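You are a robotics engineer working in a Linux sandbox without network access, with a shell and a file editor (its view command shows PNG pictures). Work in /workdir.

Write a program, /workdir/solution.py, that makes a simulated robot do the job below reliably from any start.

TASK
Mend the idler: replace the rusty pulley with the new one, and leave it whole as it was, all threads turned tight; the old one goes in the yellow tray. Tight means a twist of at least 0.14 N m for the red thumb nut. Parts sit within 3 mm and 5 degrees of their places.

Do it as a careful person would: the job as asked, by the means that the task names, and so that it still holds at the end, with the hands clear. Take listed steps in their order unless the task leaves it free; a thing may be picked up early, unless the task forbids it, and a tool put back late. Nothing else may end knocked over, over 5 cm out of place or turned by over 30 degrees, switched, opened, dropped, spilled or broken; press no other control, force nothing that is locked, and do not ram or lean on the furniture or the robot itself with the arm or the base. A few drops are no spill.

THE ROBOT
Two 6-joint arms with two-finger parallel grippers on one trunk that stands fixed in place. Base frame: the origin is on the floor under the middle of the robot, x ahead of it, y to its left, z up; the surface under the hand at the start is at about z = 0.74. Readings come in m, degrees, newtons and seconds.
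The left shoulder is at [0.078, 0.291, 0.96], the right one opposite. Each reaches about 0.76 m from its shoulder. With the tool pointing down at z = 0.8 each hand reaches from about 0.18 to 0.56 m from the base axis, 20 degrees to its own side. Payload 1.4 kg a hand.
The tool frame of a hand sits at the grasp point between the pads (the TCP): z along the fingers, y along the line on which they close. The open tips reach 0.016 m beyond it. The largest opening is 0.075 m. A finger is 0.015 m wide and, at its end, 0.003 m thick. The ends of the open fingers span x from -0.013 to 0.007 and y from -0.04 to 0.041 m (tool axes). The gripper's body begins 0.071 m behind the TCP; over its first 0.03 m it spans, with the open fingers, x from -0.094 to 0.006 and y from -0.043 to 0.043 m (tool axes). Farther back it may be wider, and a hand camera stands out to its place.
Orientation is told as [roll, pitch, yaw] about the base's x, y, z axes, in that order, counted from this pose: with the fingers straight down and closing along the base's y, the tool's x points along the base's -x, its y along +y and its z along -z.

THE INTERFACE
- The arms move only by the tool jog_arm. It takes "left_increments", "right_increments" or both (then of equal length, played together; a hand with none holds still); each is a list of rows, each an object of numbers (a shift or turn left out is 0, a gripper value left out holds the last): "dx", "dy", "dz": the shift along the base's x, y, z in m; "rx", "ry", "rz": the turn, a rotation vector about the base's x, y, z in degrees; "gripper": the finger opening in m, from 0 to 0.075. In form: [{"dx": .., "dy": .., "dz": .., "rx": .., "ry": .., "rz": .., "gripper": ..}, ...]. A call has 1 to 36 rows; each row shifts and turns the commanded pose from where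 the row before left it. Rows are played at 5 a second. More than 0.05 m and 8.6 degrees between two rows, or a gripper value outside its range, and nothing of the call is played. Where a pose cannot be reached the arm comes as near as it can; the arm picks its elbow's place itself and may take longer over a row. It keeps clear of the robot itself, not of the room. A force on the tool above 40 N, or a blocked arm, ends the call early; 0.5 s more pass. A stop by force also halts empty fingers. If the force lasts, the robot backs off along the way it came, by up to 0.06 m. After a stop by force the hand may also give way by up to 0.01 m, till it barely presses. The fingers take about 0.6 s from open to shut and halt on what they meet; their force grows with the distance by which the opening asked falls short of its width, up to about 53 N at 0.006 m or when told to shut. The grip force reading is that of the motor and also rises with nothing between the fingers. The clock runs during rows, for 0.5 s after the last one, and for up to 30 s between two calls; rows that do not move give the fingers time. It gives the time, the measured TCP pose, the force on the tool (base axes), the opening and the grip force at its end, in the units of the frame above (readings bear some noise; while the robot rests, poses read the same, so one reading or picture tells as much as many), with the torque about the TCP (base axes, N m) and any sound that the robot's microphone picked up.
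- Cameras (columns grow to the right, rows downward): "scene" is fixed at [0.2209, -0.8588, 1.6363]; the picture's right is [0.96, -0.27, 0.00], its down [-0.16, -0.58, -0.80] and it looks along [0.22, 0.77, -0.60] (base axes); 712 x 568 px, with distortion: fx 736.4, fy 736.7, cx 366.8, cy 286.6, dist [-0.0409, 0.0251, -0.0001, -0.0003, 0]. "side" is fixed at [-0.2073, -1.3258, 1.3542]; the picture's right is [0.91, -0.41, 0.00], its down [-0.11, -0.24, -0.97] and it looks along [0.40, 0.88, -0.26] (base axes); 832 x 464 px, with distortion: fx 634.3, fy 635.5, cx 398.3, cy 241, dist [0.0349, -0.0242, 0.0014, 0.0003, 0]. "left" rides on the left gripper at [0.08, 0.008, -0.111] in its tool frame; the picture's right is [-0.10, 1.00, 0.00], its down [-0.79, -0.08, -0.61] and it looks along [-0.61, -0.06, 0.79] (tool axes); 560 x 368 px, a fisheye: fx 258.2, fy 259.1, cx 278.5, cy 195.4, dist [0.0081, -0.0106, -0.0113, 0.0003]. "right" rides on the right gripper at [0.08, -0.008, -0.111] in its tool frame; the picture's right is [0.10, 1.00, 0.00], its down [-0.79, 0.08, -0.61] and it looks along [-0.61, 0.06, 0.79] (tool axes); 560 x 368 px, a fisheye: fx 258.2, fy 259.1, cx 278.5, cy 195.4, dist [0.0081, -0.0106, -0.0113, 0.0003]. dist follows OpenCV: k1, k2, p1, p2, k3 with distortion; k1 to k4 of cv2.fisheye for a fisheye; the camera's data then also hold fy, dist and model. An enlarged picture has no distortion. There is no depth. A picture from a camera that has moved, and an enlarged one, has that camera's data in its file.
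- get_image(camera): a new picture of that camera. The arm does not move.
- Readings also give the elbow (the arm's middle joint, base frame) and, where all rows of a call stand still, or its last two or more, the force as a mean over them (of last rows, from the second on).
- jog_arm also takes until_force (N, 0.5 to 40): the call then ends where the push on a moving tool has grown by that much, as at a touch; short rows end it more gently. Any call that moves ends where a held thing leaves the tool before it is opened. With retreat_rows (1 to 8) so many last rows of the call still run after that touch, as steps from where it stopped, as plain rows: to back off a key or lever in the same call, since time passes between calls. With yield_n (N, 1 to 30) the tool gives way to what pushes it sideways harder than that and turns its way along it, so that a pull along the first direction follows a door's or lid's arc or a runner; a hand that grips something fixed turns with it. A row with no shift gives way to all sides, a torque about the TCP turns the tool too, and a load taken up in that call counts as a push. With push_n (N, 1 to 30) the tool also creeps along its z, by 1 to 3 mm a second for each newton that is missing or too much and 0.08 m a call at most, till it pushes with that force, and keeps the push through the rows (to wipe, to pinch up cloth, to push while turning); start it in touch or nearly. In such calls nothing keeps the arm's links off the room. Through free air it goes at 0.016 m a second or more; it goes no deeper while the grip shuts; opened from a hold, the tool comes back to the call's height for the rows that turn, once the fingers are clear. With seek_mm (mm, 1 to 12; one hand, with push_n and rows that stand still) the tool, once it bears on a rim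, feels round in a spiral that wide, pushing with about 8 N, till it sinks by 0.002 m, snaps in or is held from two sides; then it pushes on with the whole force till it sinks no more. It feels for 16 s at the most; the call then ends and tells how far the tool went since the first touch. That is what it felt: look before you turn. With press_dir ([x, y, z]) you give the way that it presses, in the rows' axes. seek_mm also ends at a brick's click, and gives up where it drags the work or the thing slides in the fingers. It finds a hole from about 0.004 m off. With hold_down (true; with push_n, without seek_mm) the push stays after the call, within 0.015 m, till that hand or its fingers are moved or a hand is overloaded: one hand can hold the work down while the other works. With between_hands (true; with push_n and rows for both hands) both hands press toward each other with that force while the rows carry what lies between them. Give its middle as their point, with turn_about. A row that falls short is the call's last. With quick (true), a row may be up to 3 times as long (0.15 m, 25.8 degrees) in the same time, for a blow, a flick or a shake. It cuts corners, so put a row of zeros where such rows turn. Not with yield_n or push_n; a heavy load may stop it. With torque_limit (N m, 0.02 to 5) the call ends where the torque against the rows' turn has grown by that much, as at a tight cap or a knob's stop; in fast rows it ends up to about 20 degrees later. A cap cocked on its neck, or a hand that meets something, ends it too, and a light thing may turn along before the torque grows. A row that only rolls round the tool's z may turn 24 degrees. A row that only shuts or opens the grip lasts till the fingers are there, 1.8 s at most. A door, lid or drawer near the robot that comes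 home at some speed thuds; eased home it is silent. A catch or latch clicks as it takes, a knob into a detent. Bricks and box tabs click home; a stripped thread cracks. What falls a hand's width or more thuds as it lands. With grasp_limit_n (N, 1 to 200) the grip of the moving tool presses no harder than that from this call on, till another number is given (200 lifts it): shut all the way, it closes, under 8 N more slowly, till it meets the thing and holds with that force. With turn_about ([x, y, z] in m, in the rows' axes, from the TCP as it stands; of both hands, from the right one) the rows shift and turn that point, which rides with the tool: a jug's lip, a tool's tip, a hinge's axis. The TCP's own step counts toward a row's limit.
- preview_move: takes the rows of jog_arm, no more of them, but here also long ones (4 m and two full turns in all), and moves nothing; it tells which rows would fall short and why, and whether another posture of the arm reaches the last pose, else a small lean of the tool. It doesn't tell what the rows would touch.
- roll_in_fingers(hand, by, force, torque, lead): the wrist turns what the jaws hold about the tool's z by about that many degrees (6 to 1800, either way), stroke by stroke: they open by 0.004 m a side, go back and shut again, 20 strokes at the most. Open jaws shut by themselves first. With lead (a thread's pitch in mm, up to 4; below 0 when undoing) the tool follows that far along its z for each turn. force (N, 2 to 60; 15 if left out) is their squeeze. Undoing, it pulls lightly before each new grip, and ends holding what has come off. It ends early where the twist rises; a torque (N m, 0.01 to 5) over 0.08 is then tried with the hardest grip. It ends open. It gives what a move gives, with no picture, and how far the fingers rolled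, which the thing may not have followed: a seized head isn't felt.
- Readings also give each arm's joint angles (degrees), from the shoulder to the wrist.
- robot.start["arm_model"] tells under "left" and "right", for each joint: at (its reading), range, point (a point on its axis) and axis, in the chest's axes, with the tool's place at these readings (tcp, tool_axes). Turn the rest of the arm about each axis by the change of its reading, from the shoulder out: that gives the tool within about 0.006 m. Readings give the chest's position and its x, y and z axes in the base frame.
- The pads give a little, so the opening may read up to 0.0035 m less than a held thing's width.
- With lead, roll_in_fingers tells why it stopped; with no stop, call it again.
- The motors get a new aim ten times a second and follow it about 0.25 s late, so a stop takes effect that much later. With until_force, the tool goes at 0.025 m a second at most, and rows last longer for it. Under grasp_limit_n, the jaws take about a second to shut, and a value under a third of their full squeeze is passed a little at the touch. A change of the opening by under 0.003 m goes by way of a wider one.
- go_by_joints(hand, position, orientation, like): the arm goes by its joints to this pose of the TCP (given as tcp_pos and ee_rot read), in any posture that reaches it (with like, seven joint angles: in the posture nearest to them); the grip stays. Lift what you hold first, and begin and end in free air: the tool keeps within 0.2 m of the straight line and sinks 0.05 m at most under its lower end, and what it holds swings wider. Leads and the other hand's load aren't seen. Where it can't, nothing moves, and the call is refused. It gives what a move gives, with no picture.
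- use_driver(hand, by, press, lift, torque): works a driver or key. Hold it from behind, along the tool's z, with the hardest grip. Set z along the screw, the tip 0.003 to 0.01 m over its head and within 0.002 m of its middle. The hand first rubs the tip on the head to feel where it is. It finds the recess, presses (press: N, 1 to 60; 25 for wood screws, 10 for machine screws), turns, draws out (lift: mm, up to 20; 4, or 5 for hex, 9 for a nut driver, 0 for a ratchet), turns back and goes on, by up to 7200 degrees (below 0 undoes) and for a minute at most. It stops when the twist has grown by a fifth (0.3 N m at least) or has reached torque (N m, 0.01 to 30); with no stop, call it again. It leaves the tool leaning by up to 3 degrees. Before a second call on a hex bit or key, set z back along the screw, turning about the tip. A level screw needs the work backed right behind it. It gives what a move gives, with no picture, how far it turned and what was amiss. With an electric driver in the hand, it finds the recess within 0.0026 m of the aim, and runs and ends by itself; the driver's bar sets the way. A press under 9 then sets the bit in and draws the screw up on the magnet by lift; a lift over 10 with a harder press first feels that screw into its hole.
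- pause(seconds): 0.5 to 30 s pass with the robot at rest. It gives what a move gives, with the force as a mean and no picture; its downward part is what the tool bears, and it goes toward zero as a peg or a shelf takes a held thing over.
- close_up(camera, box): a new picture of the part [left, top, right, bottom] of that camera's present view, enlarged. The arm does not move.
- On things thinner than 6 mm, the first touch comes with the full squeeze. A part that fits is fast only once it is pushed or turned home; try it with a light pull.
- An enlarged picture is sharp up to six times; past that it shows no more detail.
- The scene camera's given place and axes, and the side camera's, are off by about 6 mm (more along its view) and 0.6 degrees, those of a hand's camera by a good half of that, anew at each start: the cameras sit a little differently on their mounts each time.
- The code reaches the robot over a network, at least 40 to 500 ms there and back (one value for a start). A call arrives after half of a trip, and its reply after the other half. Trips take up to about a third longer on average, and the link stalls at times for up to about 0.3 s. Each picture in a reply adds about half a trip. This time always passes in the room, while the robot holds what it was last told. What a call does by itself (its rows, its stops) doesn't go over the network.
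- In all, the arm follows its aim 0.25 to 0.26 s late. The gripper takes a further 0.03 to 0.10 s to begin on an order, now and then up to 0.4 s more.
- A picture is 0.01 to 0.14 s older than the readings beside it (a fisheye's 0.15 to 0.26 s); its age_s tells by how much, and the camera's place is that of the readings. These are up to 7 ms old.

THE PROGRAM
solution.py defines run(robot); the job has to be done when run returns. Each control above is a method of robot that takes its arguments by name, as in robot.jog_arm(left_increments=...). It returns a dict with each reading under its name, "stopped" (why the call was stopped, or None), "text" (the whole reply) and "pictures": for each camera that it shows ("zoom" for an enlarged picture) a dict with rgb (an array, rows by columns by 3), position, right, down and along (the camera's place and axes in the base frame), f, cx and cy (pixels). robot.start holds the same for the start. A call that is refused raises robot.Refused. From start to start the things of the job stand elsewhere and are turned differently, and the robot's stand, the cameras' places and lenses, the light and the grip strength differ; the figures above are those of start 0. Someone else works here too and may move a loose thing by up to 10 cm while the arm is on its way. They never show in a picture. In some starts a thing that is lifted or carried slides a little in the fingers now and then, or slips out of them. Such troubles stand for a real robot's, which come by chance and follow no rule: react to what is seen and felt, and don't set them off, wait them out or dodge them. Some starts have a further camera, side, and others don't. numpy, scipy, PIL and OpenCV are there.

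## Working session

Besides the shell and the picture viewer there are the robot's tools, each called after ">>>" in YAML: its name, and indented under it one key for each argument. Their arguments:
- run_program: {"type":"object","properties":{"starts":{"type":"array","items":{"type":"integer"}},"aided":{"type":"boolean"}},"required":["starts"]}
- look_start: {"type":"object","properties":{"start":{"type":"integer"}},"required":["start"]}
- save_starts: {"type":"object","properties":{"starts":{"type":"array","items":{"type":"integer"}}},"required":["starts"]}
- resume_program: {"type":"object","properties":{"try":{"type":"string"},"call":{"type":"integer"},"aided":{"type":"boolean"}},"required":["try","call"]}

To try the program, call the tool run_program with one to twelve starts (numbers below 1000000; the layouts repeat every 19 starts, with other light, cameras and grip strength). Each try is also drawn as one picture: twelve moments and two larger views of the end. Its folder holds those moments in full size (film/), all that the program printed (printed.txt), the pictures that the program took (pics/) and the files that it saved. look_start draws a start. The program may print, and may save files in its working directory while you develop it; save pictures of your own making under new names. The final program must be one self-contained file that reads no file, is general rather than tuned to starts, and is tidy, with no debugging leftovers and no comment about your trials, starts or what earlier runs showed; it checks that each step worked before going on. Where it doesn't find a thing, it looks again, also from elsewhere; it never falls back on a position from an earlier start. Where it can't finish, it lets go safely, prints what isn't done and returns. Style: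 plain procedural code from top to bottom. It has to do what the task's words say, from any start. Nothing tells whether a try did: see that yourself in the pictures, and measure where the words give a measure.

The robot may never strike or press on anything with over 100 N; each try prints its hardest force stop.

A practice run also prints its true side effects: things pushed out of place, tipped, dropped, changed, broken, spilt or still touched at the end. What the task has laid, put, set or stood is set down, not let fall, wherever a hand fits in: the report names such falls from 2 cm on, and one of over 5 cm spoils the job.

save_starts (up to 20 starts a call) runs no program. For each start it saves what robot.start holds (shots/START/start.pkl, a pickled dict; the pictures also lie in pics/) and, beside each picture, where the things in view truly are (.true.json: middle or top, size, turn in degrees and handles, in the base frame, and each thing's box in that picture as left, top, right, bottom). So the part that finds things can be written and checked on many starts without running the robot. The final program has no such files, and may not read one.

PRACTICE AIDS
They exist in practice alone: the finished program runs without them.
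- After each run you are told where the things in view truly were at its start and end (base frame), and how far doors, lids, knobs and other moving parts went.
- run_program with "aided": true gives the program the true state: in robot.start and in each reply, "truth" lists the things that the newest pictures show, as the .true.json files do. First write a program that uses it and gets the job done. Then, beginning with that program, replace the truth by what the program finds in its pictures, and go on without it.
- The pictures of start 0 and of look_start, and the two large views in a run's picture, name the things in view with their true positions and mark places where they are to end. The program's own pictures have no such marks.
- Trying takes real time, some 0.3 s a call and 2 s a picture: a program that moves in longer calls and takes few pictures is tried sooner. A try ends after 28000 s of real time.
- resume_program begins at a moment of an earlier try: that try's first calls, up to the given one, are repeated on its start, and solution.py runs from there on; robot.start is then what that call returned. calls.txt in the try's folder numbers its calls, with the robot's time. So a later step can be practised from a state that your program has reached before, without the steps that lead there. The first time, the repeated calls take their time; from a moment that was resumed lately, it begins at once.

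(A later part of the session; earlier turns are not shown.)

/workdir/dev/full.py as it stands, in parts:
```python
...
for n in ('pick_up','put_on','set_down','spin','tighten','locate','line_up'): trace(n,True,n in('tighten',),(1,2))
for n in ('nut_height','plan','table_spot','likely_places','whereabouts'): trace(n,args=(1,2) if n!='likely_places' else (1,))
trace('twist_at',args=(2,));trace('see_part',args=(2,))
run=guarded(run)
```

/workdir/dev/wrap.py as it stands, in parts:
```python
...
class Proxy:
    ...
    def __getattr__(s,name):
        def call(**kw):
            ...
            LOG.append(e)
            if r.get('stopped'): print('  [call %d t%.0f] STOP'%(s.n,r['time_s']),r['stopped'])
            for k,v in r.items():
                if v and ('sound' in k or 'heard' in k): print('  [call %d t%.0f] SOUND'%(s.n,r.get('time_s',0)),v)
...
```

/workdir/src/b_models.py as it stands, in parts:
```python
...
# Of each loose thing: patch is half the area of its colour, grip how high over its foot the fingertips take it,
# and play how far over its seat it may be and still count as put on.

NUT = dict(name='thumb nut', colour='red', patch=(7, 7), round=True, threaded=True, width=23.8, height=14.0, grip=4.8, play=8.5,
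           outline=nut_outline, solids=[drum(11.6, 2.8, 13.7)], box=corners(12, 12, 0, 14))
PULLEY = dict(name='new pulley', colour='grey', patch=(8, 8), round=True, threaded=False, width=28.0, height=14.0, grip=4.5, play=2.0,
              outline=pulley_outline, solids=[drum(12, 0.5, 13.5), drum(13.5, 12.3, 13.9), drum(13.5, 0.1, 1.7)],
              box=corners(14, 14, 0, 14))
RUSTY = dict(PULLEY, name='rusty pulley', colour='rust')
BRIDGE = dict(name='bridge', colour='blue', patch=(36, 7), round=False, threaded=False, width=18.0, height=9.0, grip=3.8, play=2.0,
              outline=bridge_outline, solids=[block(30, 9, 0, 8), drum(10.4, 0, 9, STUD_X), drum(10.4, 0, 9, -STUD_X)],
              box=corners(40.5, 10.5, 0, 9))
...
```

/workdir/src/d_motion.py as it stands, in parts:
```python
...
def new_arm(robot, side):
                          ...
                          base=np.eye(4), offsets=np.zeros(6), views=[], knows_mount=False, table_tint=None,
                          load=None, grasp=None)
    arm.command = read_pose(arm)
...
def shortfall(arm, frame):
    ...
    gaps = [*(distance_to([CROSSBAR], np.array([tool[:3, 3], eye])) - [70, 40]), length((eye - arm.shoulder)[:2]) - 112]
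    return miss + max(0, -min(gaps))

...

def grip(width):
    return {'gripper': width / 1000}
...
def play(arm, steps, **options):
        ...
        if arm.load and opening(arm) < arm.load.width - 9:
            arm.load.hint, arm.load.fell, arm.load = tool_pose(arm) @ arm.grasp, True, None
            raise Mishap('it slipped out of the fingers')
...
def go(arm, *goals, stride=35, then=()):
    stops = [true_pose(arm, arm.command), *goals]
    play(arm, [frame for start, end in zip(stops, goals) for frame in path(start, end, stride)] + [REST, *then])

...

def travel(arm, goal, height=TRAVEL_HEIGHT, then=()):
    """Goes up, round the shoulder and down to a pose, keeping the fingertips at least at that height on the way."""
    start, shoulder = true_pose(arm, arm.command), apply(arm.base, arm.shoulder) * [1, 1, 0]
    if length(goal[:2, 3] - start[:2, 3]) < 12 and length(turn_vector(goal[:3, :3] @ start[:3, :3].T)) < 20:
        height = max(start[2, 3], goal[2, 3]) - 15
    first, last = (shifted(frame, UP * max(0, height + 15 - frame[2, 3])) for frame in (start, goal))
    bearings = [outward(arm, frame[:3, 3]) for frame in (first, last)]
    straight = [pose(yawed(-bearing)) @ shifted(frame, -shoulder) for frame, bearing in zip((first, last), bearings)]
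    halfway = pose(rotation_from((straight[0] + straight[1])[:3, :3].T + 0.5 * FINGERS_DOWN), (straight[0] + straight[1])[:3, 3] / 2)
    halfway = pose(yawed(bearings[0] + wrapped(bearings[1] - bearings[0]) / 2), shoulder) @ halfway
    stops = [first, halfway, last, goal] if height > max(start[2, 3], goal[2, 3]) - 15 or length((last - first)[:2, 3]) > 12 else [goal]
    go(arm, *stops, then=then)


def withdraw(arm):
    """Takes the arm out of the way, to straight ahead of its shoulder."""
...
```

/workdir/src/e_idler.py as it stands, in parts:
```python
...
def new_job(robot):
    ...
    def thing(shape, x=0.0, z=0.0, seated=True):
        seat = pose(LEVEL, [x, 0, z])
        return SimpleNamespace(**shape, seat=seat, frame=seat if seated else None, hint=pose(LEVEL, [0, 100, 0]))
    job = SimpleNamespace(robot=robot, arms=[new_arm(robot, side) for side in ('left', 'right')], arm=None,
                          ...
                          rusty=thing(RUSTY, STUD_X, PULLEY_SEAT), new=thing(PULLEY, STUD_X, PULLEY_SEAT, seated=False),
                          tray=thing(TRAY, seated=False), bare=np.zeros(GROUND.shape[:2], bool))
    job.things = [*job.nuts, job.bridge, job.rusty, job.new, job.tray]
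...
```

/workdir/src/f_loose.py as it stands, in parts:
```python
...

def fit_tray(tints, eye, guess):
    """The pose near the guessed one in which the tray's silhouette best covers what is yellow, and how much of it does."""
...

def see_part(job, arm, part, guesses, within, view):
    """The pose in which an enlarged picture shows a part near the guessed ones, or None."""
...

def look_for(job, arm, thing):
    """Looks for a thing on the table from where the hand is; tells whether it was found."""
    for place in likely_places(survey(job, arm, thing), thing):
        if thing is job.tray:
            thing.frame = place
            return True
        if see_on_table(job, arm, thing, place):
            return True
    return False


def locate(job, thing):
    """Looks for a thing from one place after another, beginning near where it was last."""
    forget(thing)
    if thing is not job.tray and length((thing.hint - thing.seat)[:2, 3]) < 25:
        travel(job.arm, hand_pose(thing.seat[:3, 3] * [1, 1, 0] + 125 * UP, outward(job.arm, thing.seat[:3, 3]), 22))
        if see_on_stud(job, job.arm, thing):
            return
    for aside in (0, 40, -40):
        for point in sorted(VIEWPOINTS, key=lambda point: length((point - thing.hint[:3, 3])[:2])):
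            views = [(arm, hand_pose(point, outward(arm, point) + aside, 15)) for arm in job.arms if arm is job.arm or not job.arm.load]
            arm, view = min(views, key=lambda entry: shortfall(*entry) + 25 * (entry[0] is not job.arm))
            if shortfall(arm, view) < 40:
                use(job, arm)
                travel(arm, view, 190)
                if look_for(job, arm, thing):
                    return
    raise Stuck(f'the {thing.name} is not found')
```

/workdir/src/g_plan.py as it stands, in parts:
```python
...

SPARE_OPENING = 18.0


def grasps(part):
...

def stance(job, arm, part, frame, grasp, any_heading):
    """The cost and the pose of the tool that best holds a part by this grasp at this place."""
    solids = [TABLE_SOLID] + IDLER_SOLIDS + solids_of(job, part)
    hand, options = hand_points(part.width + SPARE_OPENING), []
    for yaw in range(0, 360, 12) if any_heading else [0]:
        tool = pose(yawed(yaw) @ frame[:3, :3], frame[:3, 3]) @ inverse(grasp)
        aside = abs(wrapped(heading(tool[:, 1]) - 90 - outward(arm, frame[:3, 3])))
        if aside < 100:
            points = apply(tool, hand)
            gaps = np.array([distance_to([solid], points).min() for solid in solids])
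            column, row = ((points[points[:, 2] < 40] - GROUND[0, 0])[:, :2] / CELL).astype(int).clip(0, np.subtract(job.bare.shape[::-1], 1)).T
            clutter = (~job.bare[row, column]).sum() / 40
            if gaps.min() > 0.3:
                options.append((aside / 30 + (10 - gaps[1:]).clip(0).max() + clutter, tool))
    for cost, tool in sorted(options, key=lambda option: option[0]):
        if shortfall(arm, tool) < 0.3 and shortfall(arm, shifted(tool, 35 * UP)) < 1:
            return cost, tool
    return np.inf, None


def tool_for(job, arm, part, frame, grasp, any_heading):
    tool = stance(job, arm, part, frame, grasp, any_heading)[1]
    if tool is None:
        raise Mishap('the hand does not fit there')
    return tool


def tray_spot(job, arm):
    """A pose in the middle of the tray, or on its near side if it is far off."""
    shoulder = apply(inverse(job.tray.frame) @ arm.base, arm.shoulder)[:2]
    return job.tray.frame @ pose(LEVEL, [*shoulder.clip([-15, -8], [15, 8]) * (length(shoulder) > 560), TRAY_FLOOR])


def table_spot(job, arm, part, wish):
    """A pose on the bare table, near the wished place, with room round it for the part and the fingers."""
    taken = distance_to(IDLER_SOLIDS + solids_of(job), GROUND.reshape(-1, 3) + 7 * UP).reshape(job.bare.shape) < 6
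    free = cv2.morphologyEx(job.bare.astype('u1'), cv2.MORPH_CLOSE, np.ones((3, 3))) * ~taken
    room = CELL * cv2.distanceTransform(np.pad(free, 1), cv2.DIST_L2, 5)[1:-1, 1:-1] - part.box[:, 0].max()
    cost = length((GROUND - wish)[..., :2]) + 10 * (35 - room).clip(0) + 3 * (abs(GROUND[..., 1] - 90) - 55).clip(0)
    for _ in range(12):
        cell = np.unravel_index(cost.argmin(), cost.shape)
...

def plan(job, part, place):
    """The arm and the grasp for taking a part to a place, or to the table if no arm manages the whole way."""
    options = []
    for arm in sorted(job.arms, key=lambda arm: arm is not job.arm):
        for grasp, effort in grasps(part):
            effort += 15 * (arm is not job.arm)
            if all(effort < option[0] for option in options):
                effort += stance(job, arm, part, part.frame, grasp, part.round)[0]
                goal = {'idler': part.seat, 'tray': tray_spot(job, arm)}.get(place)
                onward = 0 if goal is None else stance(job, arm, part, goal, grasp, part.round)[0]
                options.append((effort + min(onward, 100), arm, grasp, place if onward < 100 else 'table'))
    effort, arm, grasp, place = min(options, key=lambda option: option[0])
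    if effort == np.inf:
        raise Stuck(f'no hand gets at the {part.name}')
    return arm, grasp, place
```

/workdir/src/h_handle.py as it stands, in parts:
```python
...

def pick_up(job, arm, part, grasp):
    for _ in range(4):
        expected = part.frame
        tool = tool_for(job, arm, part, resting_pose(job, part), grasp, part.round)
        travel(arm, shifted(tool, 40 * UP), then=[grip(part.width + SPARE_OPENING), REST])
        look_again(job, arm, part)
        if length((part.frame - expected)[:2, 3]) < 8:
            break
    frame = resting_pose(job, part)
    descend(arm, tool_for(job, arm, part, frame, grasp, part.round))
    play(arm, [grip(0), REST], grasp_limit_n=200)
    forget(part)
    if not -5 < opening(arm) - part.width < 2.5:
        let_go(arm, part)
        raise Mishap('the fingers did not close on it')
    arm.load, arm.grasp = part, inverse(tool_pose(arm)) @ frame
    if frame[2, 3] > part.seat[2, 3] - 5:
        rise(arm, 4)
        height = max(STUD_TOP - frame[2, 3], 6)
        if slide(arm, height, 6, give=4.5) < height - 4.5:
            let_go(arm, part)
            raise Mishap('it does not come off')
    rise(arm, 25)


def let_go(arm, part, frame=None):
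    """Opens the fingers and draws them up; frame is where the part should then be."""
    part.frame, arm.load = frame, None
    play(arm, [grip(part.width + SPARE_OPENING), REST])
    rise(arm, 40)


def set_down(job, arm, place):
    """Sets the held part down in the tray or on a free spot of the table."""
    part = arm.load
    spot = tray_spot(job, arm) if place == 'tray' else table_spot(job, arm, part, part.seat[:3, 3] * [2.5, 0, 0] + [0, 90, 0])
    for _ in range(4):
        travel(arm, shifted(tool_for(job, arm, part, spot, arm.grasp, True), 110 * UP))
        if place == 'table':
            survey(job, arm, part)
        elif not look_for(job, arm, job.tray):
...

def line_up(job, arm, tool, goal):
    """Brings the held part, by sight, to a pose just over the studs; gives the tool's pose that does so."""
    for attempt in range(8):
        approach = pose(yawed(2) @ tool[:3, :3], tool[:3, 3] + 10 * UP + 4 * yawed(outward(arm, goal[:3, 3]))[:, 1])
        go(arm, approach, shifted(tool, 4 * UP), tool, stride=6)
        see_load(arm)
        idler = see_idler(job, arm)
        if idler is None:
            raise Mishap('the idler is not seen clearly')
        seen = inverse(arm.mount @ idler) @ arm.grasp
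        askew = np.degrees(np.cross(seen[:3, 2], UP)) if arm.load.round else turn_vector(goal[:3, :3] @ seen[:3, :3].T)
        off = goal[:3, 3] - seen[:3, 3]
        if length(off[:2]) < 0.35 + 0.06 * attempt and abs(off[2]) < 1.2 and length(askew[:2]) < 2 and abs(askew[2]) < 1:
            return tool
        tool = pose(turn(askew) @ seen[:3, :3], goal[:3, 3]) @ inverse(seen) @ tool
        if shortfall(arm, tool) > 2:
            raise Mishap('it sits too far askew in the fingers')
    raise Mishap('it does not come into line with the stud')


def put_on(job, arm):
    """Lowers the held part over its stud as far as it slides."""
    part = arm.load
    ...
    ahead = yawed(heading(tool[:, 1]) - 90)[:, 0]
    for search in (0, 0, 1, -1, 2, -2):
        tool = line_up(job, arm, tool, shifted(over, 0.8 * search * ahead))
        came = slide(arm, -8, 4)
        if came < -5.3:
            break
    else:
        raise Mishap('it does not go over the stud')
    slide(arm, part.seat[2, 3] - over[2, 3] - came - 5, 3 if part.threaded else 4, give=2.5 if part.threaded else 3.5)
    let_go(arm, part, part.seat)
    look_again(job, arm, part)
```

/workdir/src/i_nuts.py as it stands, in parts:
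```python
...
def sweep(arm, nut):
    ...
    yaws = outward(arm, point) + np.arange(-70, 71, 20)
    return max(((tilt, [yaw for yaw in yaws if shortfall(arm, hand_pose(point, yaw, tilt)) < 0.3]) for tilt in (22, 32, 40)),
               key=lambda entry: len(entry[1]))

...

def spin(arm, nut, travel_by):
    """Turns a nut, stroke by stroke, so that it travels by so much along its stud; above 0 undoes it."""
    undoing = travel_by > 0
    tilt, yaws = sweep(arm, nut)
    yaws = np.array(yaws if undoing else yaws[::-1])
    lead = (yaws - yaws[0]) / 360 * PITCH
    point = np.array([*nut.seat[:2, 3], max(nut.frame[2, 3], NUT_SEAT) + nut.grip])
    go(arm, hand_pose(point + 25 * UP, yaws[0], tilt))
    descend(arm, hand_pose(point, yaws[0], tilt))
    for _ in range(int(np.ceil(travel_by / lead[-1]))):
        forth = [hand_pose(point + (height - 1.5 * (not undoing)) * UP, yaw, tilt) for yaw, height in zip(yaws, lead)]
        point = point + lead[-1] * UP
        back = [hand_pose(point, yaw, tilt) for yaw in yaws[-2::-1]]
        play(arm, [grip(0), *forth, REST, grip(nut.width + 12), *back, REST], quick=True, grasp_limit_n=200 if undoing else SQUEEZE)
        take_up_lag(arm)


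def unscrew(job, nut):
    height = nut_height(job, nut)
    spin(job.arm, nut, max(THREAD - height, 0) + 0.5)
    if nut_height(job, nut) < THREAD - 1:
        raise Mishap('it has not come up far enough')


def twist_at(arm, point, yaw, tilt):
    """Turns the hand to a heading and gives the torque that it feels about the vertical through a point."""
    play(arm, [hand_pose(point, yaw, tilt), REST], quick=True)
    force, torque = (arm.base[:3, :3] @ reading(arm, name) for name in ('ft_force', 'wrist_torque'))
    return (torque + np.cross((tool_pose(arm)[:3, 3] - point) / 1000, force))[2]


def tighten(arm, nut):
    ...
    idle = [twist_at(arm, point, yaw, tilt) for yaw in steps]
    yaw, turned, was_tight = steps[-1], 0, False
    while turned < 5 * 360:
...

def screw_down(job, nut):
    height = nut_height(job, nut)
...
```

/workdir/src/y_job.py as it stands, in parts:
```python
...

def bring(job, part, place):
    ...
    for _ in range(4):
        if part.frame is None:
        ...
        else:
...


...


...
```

```bash
cd /workdir; cat > dev/ed.py <<'EOF'
def sub(p,a,b):
    p='/workdir/src/'+p;s=open(p).read();assert s.count(a)==1,(p,a,s.count(a));open(p,'w').write(s.replace(a,b))
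def between(p,a,b,new):
    p='/workdir/src/'+p;s=open(p).read();i=s.index(a);j=s.index(b,i) if b else len(s);open(p,'w').write(s[:i]+new+s[j:])
EOF
python3 - <<'EOF'
exec(open('/workdir/dev/ed.py').read())
p='d_motion.py'
between(p,'def travel(','def withdraw','''def travel(arm, goal, height=TRAVEL_HEIGHT, then=()):
    """Goes up, round the shoulder and down to a pose, keeping the fingertips at least at that height on the way."""
    start, shoulder = true_pose(arm, arm.command), apply(arm.base, arm.shoulder) * [1, 1, 0]
    if length(goal[:2, 3] - start[:2, 3]) < 12 and length(turn_vector(goal[:3, :3] @ start[:3, :3].T)) < 20:
        height = max(start[2, 3], goal[2, 3]) - 15
    first, last = (shifted(frame, UP * max(0, height + 15 - frame[2, 3])) for frame in (start, goal))
    swing = wrapped(outward(arm, last[:3, 3]) - outward(arm, first[:3, 3])) / 2
    halfway = pose(yawed(swing + (aside(arm, last) - aside(arm, first)) / 2) @ first[:3, :3],
                   shoulder + (yawed(swing) @ (first[:3, 3] - shoulder) + yawed(-swing) @ (last[:3, 3] - shoulder)) / 2)
    go(arm, first, halfway, last, goal, then=then)


''')
sub(p,'''def grip(width):''','''def aside(arm, tool):
    """How far the hand is turned from facing straight away from its shoulder."""
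    return wrapped(heading(tool[:, 1]) - 90 - outward(arm, tool[:3, 3]))


def grip(width):''')
p='e_idler.py'
sub(p,"hint=pose(LEVEL, [0, 100, 0]))","hint=pose(LEVEL, [0, 100, 0]), fell=False)")
sub(p,"bare=np.zeros(GROUND.shape[:2], bool))","bare=np.zeros(GROUND.shape[:2], bool), failed_at=[])")
p='f_loose.py'
between(p,'def look_for(',None,'''def look_for(job, arm, thing):
    """Looks for a thing on the table from where the hand is; tells whether it was found."""
    tints = survey(job, arm, thing)
    for place in likely_places(tints, thing):
        if thing is job.tray:
            frame, share = fit_tray(tints, camera(arm)[:3, 3], place)
            thing.frame = frame if share > 0.55 else None
        if thing.frame is not None if thing is job.tray else see_on_table(job, arm, thing, place):
            return True
    return False


def locate(job, thing):
    """Looks for a thing from one place after another, beginning near where it was last."""
    forget(thing)
    if thing is not job.tray and length((thing.hint - thing.seat)[:2, 3]) < 25:
        travel(job.arm, hand_pose(thing.seat[:3, 3] * [1, 1, 0] + 125 * UP, outward(job.arm, thing.seat[:3, 3]), 28))
        if see_on_stud(job, job.arm, thing):
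            return
    for side in (0, 40, -40):
        for point in sorted(VIEWPOINTS, key=lambda point: length((point - thing.hint[:3, 3])[:2])):
            views = [(arm, hand_pose(point, outward(arm, point) + side, 15)) for arm in job.arms if arm is job.arm or not job.arm.load]
            arm, view = min(views, key=lambda entry: shortfall(*entry) + 40 * (entry[0] is not job.arm))
            if shortfall(arm, view) < 50 and near_body(arm, view) == 0 and not failures_near(job, view):
                use(job, arm)
                travel(arm, view, 190)
                if look_for(job, arm, thing):
                    return
    raise Stuck(f'the {thing.name} is not found')


''')
EOF
```

```text
(no output)
```

```bash
cd /workdir; python3 - <<'EOF'
exec(open('/workdir/dev/ed.py').read())
p='d_motion.py'
sub(p,"return miss + max(0, -min(gaps))","return miss + 10 * max(0, -min(gaps))")
sub(p,"load=None, grasp=None)","load=None, grasp=None, goal=np.eye(4), failed_goals=[])")
sub(p,'''    stops = [true_pose(arm, arm.command), *goals]
''','''    stops, arm.goal = [true_pose(arm, arm.command), *goals], goals[-1]
''')
sub(p,'''def grip(width):''','''def failures(arm, tool):
    """How often something has gone wrong with the hand at or over this pose."""
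    return sum(length((tool - goal)[:2, 3]) < 15 and length(turn_vector(tool[:3, :3] @ goal[:3, :3].T)) < 8 for goal in arm.failed_goals)


def grip(width):''')
sub(p,"arm.load.hint, arm.load.fell, arm.load = tool_pose(arm) @ arm.grasp, True, None","arm.load.hint, arm.load.fell = tool_pose(arm) @ arm.grasp, True\n            arm.load, arm.goal = None, np.eye(4)")
sub('e_idler.py',", failed_at=[])",")")
p='f_loose.py'
sub(p,"if shortfall(arm, view) < 50 and near_body(arm, view) == 0 and not failures_near(job, view):","if shortfall(arm, view) < 50 and not failures(arm, view):")
sub(p,'''        if thing is job.tray:
            frame, share = fit_tray(tints, camera(arm)[:3, 3], place)
            thing.frame = frame if share > 0.55 else None
        if thing.frame is not None if thing is job.tray else see_on_table(job, arm, thing, place):
            return True
''','''        if fit_tray(thing, tints, camera(arm)[:3, 3], place) if thing is job.tray else see_on_table(job, arm, thing, place):
            return True
''')
between(p,'def fit_tray(','def see_part','''def fit_tray(tray, tints, eye, guess):
    """Finds the pose near the guessed one in which the tray's silhouette covers what is yellow; tells whether there is one."""
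    near = length(GROUND - guess[:3, 3]) < 130
    ground = eye + (GROUND[near] + 12 * UP - eye) * eye[2] / (eye[2] - 12)
    evidence = coloured(tints[near], 'yellow') - 1.0 * coloured(tints[near], 'bare')

    def covered(frame):
        return evidence[hidden(ground, eye, placed([TRAY_BULK], frame))]
    moves, fits = np.indices((3, 3, 3)).reshape(3, -1).T - 1, [guess, guess @ pose(yawed(90))]
    for step in (12, 8, 5, 3, 2):
        fits = [max((fit @ pose(yawed(yaw), [x, y, 0]) for x, y, yaw in step * moves), key=lambda frame: covered(frame).sum()) for fit in fits]
    best = max(fits, key=lambda frame: covered(frame).sum())
    found = covered(best).mean() > 0.55
    tray.frame = best if found else tray.frame
    return found


''')
p='g_plan.py'
between(p,'def stance(','def plan(','''def stance(job, arm, part, frame, grasp, any_heading):
    """The cost and the pose of the tool that best holds a part by this grasp at this place."""
    solids = [TABLE_SOLID] + IDLER_SOLIDS + solids_of(job, part)
    hand, rim, options = hand_points(part.width + SPARE_OPENING), apply(frame, ring(9, part.height, 8)[:, :3]), []
    for yaw in range(0, 360, 12) if any_heading else [0]:
        tool = pose(yawed(yaw) @ frame[:3, :3], frame[:3, 3]) @ inverse(grasp)
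        if abs(aside(arm, tool)) < 100:
            points = apply(tool, hand)
            gaps = np.array([distance_to([solid], points).min() for solid in solids])
            if gaps.min() > 0.3:
                column, row = ((points[points[:, 2] < 40] - GROUND[0, 0])[:, :2] / CELL).astype(int).clip(0, np.subtract(job.bare.shape[::-1], 1)).T
                clutter = (~job.bare[row, column]).sum() / 40
                unseen = hidden(rim, (tool @ arm.mount)[:3, 3] + HOVER * UP, solids[1:]).mean()
                options.append((abs(aside(arm, tool)) / 30 + (10 - gaps[1:]).clip(0).max() + clutter + 6 * unseen + failures(arm, tool), tool))
    for cost, tool in sorted(options, key=lambda option: option[0]):
        if shortfall(arm, tool) < 0.3 and shortfall(arm, shifted(tool, HOVER * UP)) < 3:
            return cost, tool
    return np.inf, None


def tool_for(job, arm, part, frame, grasp, any_heading):
    tool = stance(job, arm, part, frame, grasp, any_heading)[1]
    if tool is None:
        raise Mishap('the hand does not fit there')
    return tool


def tray_spots(job):
    """Poses in the tray, beginning with its middle."""
    return [job.tray.frame @ pose(LEVEL, [x, y, TRAY_FLOOR]) for y in (0, 12, -12) for x in (0, 20, -20)]


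def table_spots(job, part, wish):
    """Poses on the bare table with room round them for the part and the fingers, beginning near the wished place."""
    taken = distance_to(IDLER_SOLIDS + solids_of(job), GROUND.reshape(-1, 3) + 7 * UP).reshape(job.bare.shape) < 6
    free = cv2.morphologyEx(job.bare.astype('u1'), cv2.MORPH_CLOSE, np.ones((3, 3))) * ~taken
    room = CELL * cv2.distanceTransform(np.pad(free, 1), cv2.DIST_L2, 5)[1:-1, 1:-1] - part.box[:, 0].max()
    cost = length((GROUND - wish)[..., :2]) + 10 * (35 - room).clip(0) + 3 * (abs(GROUND[..., 1] - 90) - 55).clip(0)
    cost[room < 12], spots = np.inf, []
    while len(spots) < 16 and cost.min() < np.inf:
        spots.append(pose(LEVEL, GROUND[np.unravel_index(cost.argmin(), cost.shape)]))
        cost[length(GROUND - spots[-1][:3, 3]) < 30] = np.inf
    return spots


def choose_spot(job, arm, part, grasp, spots):
    """The cost and the pose of the first spot that suits the hand well, or else of the best one."""
    options = [(np.inf, None)]
    for spot in spots:
        options.append((stance(job, arm, part, spot, grasp, True)[0], spot))
        if options[-1][0] < 6:
            break
    return min(options, key=lambda option: option[0])


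''')
sub(p,"SPARE_OPENING = 18.0\n","SPARE_OPENING = 18.0\nHOVER = 40.0\n")
between(p,'def plan(',None,'''def plan(job, part, place):
    """The arm and the grasp for taking a part to a place, or to the table if no arm manages the whole way."""
    options = [(np.inf, None, None, None)]
    for arm in sorted(job.arms, key=lambda arm: arm is not job.arm):
        for grasp, effort in grasps(part):
            effort += 15 * (arm is not job.arm)
            if all(effort < option[0] for option in options):
                effort += stance(job, arm, part, part.frame, grasp, part.round)[0]
            if all(effort < option[0] for option in options):
                onward = (stance(job, arm, part, part.seat, grasp, part.round)[0] if place == 'idler' else
                          choose_spot(job, arm, part, grasp, tray_spots(job))[0] if place == 'tray' else 0)
                options.append((effort + min(onward, 100), arm, grasp, place if onward < 100 else 'table'))
    return min(options, key=lambda option: option[0])[1:]


''')
p='h_handle.py'
between(p,'def pick_up(','def line_up(','''def pick_up(job, arm, part, grasp):
    tool = tool_for(job, arm, part, resting_pose(job, part), grasp, part.round)
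    for _ in range(4):
        travel(arm, shifted(tool, HOVER * UP), then=[grip(part.width + SPARE_OPENING), REST])
        look_again(job, arm, part)
        frame = resting_pose(job, part)
        aimed, tool = tool, tool_for(job, arm, part, frame, grasp, part.round)
        if length((tool - aimed)[:2, 3]) < 10 and length(turn_vector(tool[:3, :3] @ aimed[:3, :3].T)) < 15:
            break
    else:
        raise Mishap('it does not stay where it is seen')
    descend(arm, tool)
    play(arm, [grip(0), REST], grasp_limit_n=200)
    check_grip(arm, part)
    if not lift_off(arm, part, frame):
        let_go(arm, part)
        raise Mishap('it does not come off')


def check_grip(arm, part):
    if not -5 < opening(arm) - part.width < 2.5:
        let_go(arm, part)
        raise Mishap('the fingers did not close on it')


def lift_off(arm, part, frame):
    """Lifts a gripped part, with no more than a light pull while it is on a stud; tells whether it came."""
    forget(part)
    arm.load, arm.grasp = part, inverse(tool_pose(arm)) @ frame
    height = STUD_TOP + 7 - frame[2, 3]
    if frame[2, 3] > part.seat[2, 3] - 5 and slide(arm, height, 5.5, give=5) < height - 5:
        part.frame, arm.load = frame, None
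        return False
    rise(arm, 25)
    return True


def let_go(arm, part, frame=None):
    """Opens the fingers and draws them up; frame is where the part should then be."""
    forget(part)
    part.frame, arm.load = frame, None
    play(arm, [grip(max(part.width + SPARE_OPENING, opening(arm))), REST])
    rise(arm, HOVER)


def footing(arm):
    """The grasp of an upright part that would stand as the held one does, once the hand has levelled that as far as it can."""
    part, axis = arm.load, arm.grasp[:3, 2]
    tilt = np.clip(np.degrees(np.arctan2(-axis[0], -axis[2])), -25, 47)
    held = pose(hand_pose(np.zeros(3), 0, tilt)[:3, :3]) @ arm.grasp
    foot = [*apply(held, part.box).mean(0)[:2], apply(held, part.outline(1e3 * UP)[:, :3])[:, 2].min()]
    return arm.grasp @ inverse(held) @ pose(LEVEL, foot)


def set_down(job, arm, place):
    """Sets the held part down in the tray or on a free spot of the table."""
    part = arm.load
    spot = part.seat * [1, 1, 1, 1]
    wish = part.seat[:3, 3] * [2.5, 0, 0] + [0, 90, 0]
    for attempt in range(5):
        spot = choose_spot(job, arm, part, footing(arm), tray_spots(job) if place == 'tray' else table_spots(job, part, wish))[1]
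        if spot is None:
            raise Mishap(f'no free spot is seen for the {part.name}')
        tool = tool_for(job, arm, part, spot, footing(arm), True)
        if attempt and length((tool - arm.goal)[:2, 3]) < 25 and length(turn_vector(tool[:3, :3] @ arm.goal[:3, :3].T)) < 30:
            break
        travel(arm, shifted(tool, 110 * UP))
        if place == 'table':
            survey(job, arm, part)
        elif not look_for(job, arm, job.tray):
            locate(job, job.tray)
        see_load(arm)
        wish = spot[:3, 3]
    travel(arm, shifted(tool, 60 * UP))
    go(arm, shifted(tool, 8 * UP), stride=12)
    if slide(arm, -22, 2.5) < -19.5:
        raise Mishap('the table is not felt')
    frame, part.fell = tool_pose(arm) @ arm.grasp, False
    let_go(arm, part, pose(yawed(heading(frame[:, 0])), [*frame[:2, 3], spot[2, 3]]))
    look_again(job, arm, part)


''')
sub(p,"    spot = part.seat * [1, 1, 1, 1]\n","")
between(p,'def line_up(','def put_on(','''def line_up(job, arm, tool, goal):
    """Brings the held part, by sight, to a pose just over the studs; gives the tool's pose that does so and the part's height."""
    for attempt, gain in enumerate((1, 0.7, 0.6, 0.5, 0.5, 0.5, 0.5, 0.5, 0.5)):
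        approach = pose(yawed(2) @ tool[:3, :3], tool[:3, 3] + 10 * UP + 4 * yawed(outward(arm, goal[:3, 3]))[:, 1])
        go(arm, approach, shifted(tool, 4 * UP), tool, stride=6)
        see_load(arm)
        idler = see_idler(job, arm)
        if idler is None:
            raise Mishap('the idler is not seen clearly')
        seen = inverse(arm.mount @ idler) @ arm.grasp
        askew = np.degrees(np.cross(seen[:3, 2], UP)) if arm.load.round else turn_vector(goal[:3, :3] @ seen[:3, :3].T)
        off = goal[:3, 3] - seen[:3, 3]
        if length(off[:2]) < arm.load.leeway + 0.1 * attempt and -2.5 < off[2] < 1.5 and length(askew[:2]) < 2 and abs(askew[2]) < 1:
            return tool, seen[2, 3]
        gain = 1 if length(off) > 3 else gain
        tool = pose(turn(gain * askew) @ seen[:3, :3], seen[:3, 3] + gain * off) @ inverse(seen) @ tool
        if shortfall(arm, tool) > 2:
            raise Mishap('it sits too far askew in the fingers')
    raise Mishap('it does not come into line with the stud')


''')
between(p,'    for search in (0, 0, 1',None,'''    for search in (0, 0, 1, -1, 2, -2):
        tool, height = line_up(job, arm, tool, shifted(over, 0.8 * search * ahead))
        height += slide(arm, STUD_TOP - 5.5 - height, 4)
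        if height < STUD_TOP - 2.8:
            break
    else:
        raise Mishap('it does not go over the stud')
    slide(arm, part.seat[2, 3] - height - 5, 3 if part.threaded else 4, give=2.5 if part.threaded else 3.5)
    let_go(arm, part, part.seat)
    look_again(job, arm, part)


''')
p='b_models.py'
sub(p,"grip=4.8, play=8.5,\n           outline","grip=4.8, play=8.5,\n           leeway=0.65, outline")
sub(p,"grip=4.5, play=2.0,\n              outline","grip=4.5, play=2.0,\n              leeway=0.45, outline")
sub(p,"grip=3.8, play=2.0,\n              outline","grip=3.8, play=2.0,\n              leeway=0.65, outline")
sub(p,"# and play how far over its seat it may be and still count as put on.","# play how far over its seat it may be and still count as put on, and leeway how far off its stud it may be and still slide on.")
p='i_nuts.py'
sub(p,"for tilt in (22, 32, 40)),","for tilt in (22, 28, 34, 40)),")
sub(p,"key=lambda entry: len(entry[1]))","key=lambda entry: len(entry[1]) - entry[0] / 8)")
between(p,'def spin(','def twist_at(','''def spin(arm, nut, travel_by):
    """Turns a nut, stroke by stroke, so that it travels by so much along its stud; above 0 undoes it, and ends holding it once it is free."""
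    undoing = travel_by > 0
    tilt, yaws = sweep(arm, nut)
    yaws = np.array(yaws if undoing else yaws[::-1])
    lead, height = (yaws - yaws[0]) / 360 * PITCH, max(nut.frame[2, 3] - NUT_SEAT, 0)

    def hand(yaw, height):
        return hand_pose(nut.seat[:3, 3] + (height + nut.grip) * UP, yaw, tilt)
    go(arm, hand(yaws[0], height + 25))
    descend(arm, hand(yaws[0], height))
    for _ in range(int(np.ceil(travel_by / lead[-1]))):
        stroke = [hand(yaw, min(height + rise, THREAD) - 1.5 * (not undoing)) for yaw, rise in zip(yaws, lead)]
        play(arm, [grip(0), *stroke, REST], quick=True, grasp_limit_n=200 if undoing else SQUEEZE)
        check_grip(arm, nut)
        height = min(height + lead[-1], THREAD)
        if undoing and height > THREAD - 1 and lift_off(arm, nut, shifted(nut.seat, height * UP)):
            return
        play(arm, [grip(nut.width + 12), *(hand(yaw, height) for yaw in yaws[::-1]), REST], quick=True)
        take_up_lag(arm)


def unscrew(job, nut):
    height = nut_height(job, nut)
    spin(job.arm, nut, max(THREAD - height, 0) + 2.5)
    if not job.arm.load:
        raise Mishap('it does not come off its thread')


''')
between(p,'    yaw, turned, was_tight','def screw_down','''    yaw, turned, stops = steps[-1], 0, 0
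    while stops < 2 and turned < 5 * 360:
        play(arm, [grip(nut.width + 12), *(hand_pose(point, back, tilt) for back in yaws if back > yaw), REST], quick=True)
        take_up_lag(arm)
        play(arm, [grip(0), REST], grasp_limit_n=SQUEEZE if turned < 3 * 360 else 200)
        check_grip(arm, nut)
        for yaw, friction in zip(steps, idle):
            tight = twist_at(arm, point, yaw, tilt) - friction > TIGHT
            if tight:
                break
        turned += yaws[-1] - yaw
        stops = tight * (stops * (yaw == steps[0]) + 1)
    play(arm, [grip(nut.width + 12), REST])
    take_up_lag(arm)
    return stops == 2


''')
p='y_job.py'
between(p,'def bring(','def fit_nut(','''def bring(job, part, place):
    """Takes a part from wherever it is to the 'idler', the 'tray' or the 'table', and sees that it is there."""
    for _ in range(6):
        if part.frame is None:
            locate(job, part)
        now = whereabouts(job, part)
        if now == place and not (now == 'tray' and part.fell):
            return
        if now == 'idler' and part.threaded:
            unscrew(job, part)
            set_down(job, job.arm, place)
            continue
        arm, grasp, next_place = plan(job, part, place)
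        if arm is None and now == place:
            return
        if arm is None:
            forget(part)
            raise Mishap('no hand gets at it')
        use(job, arm)
        pick_up(job, arm, part, grasp)
        if next_place == 'idler':
            put_on(job, arm)
        else:
            set_down(job, arm, next_place)
    raise Mishap(f'it does not get to the {place}')


''')
sub(p,'''            print(f'{name}: {mishap}')
''','''            print(f'{name}: {mishap}')
            for arm in job.arms:
                arm.failed_goals.append(arm.goal)
''')
EOF
sed -i "s/'nut_height','plan','table_spot','likely_places','whereabouts'/'nut_height','plan','likely_places','whereabouts'/; s/^trace('twist_at'/trace('choose_spot',args=(2,));trace('twist_at'/" dev/full.py
python3 - <<'EOF'
p='/workdir/dev/wrap.py';s=open(p).read()
s=s.replace("            if r.get('stopped'): print('  [call %d t%.0f] STOP'%(s.n,r['time_s']),r['stopped'])\n","""            if r.get('stopped'): print('  [call %d t%.0f] STOP'%(s.n,r['time_s']),r['stopped'][:90])
            for l in r.get('text','').split('\\n'):
                if 'out of reach' in l or ('leant' in l and s.leant<2): print('  [call %d]'%s.n,l[-110:]);s.leant+='leant' in l
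""").replace("s.n=0","s.n=0;s.leant=0")
open(p,'w').write(s)
EOF
dev/mk.sh dev/full.py; python3 -m pyflakes solution.py 2>&1 | head
```

```text
python3.13: No module named pyflakes
```

```bash
cd /workdir; ls; ls src dev; wc -l src/*.py; cat dev/mk.sh
```

```text
dev
m1.png
m2.png
pics
runs
shots
solution.py
src
start0
truth_summary.py
dev:
004_start3.pkl
004_start5.pkl
006_start14.pkl
006_start4.pkl
006_start7.pkl
an1.py
an2.py
ba0.pkl
ba0.py
ba1.pkl
ba1.py
ba2.pkl
ba2.py
base.py
calls.py
ctl.py
e1.py
e2.py
e3.py
e4.py
e5.py
e6.py
ed.py
edg.py
fba.py
fing.py
full.py
g1.pkl
g1.py
g2.py
g3.py
g4.pkl
g4.py
g5.py
g6.py
g7.py
g8.py
h1.py
h2.py
h3.py
h4.py
h5.py
h6.py
h7.py
h8.py
h9.py
lg.sh
lu.py
mk.sh
mont.py
mv.py
new.py
o176.png
o185.png
o188.png
reach.py
rect.py
src_old1
t1.py
tr.py
tri.py
vis.py
wrap.py
x1.py
x1h.py
x2.py
x20.py
x3.py
x4.py

src:
a_core.py
b_models.py
c_vision.py
d_motion.py
e_idler.py
f_loose.py
g_plan.py
h_handle.py
i_nuts.py
y_job.py
  157 src/a_core.py
  105 src/b_models.py
  120 src/c_vision.py
  246 src/d_motion.py
  192 src/e_idler.py
  118 src/f_loose.py
   82 src/g_plan.py
  152 src/h_handle.py
  101 src/i_nuts.py
   93 src/y_job.py
 1366 total
#!/bin/bash
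cd /workdir; cat src/[a-y]_*.py dev/wrap.py "$@" > solution.py; python3 -c "import ast;ast.parse(open('solution.py').read())"
```

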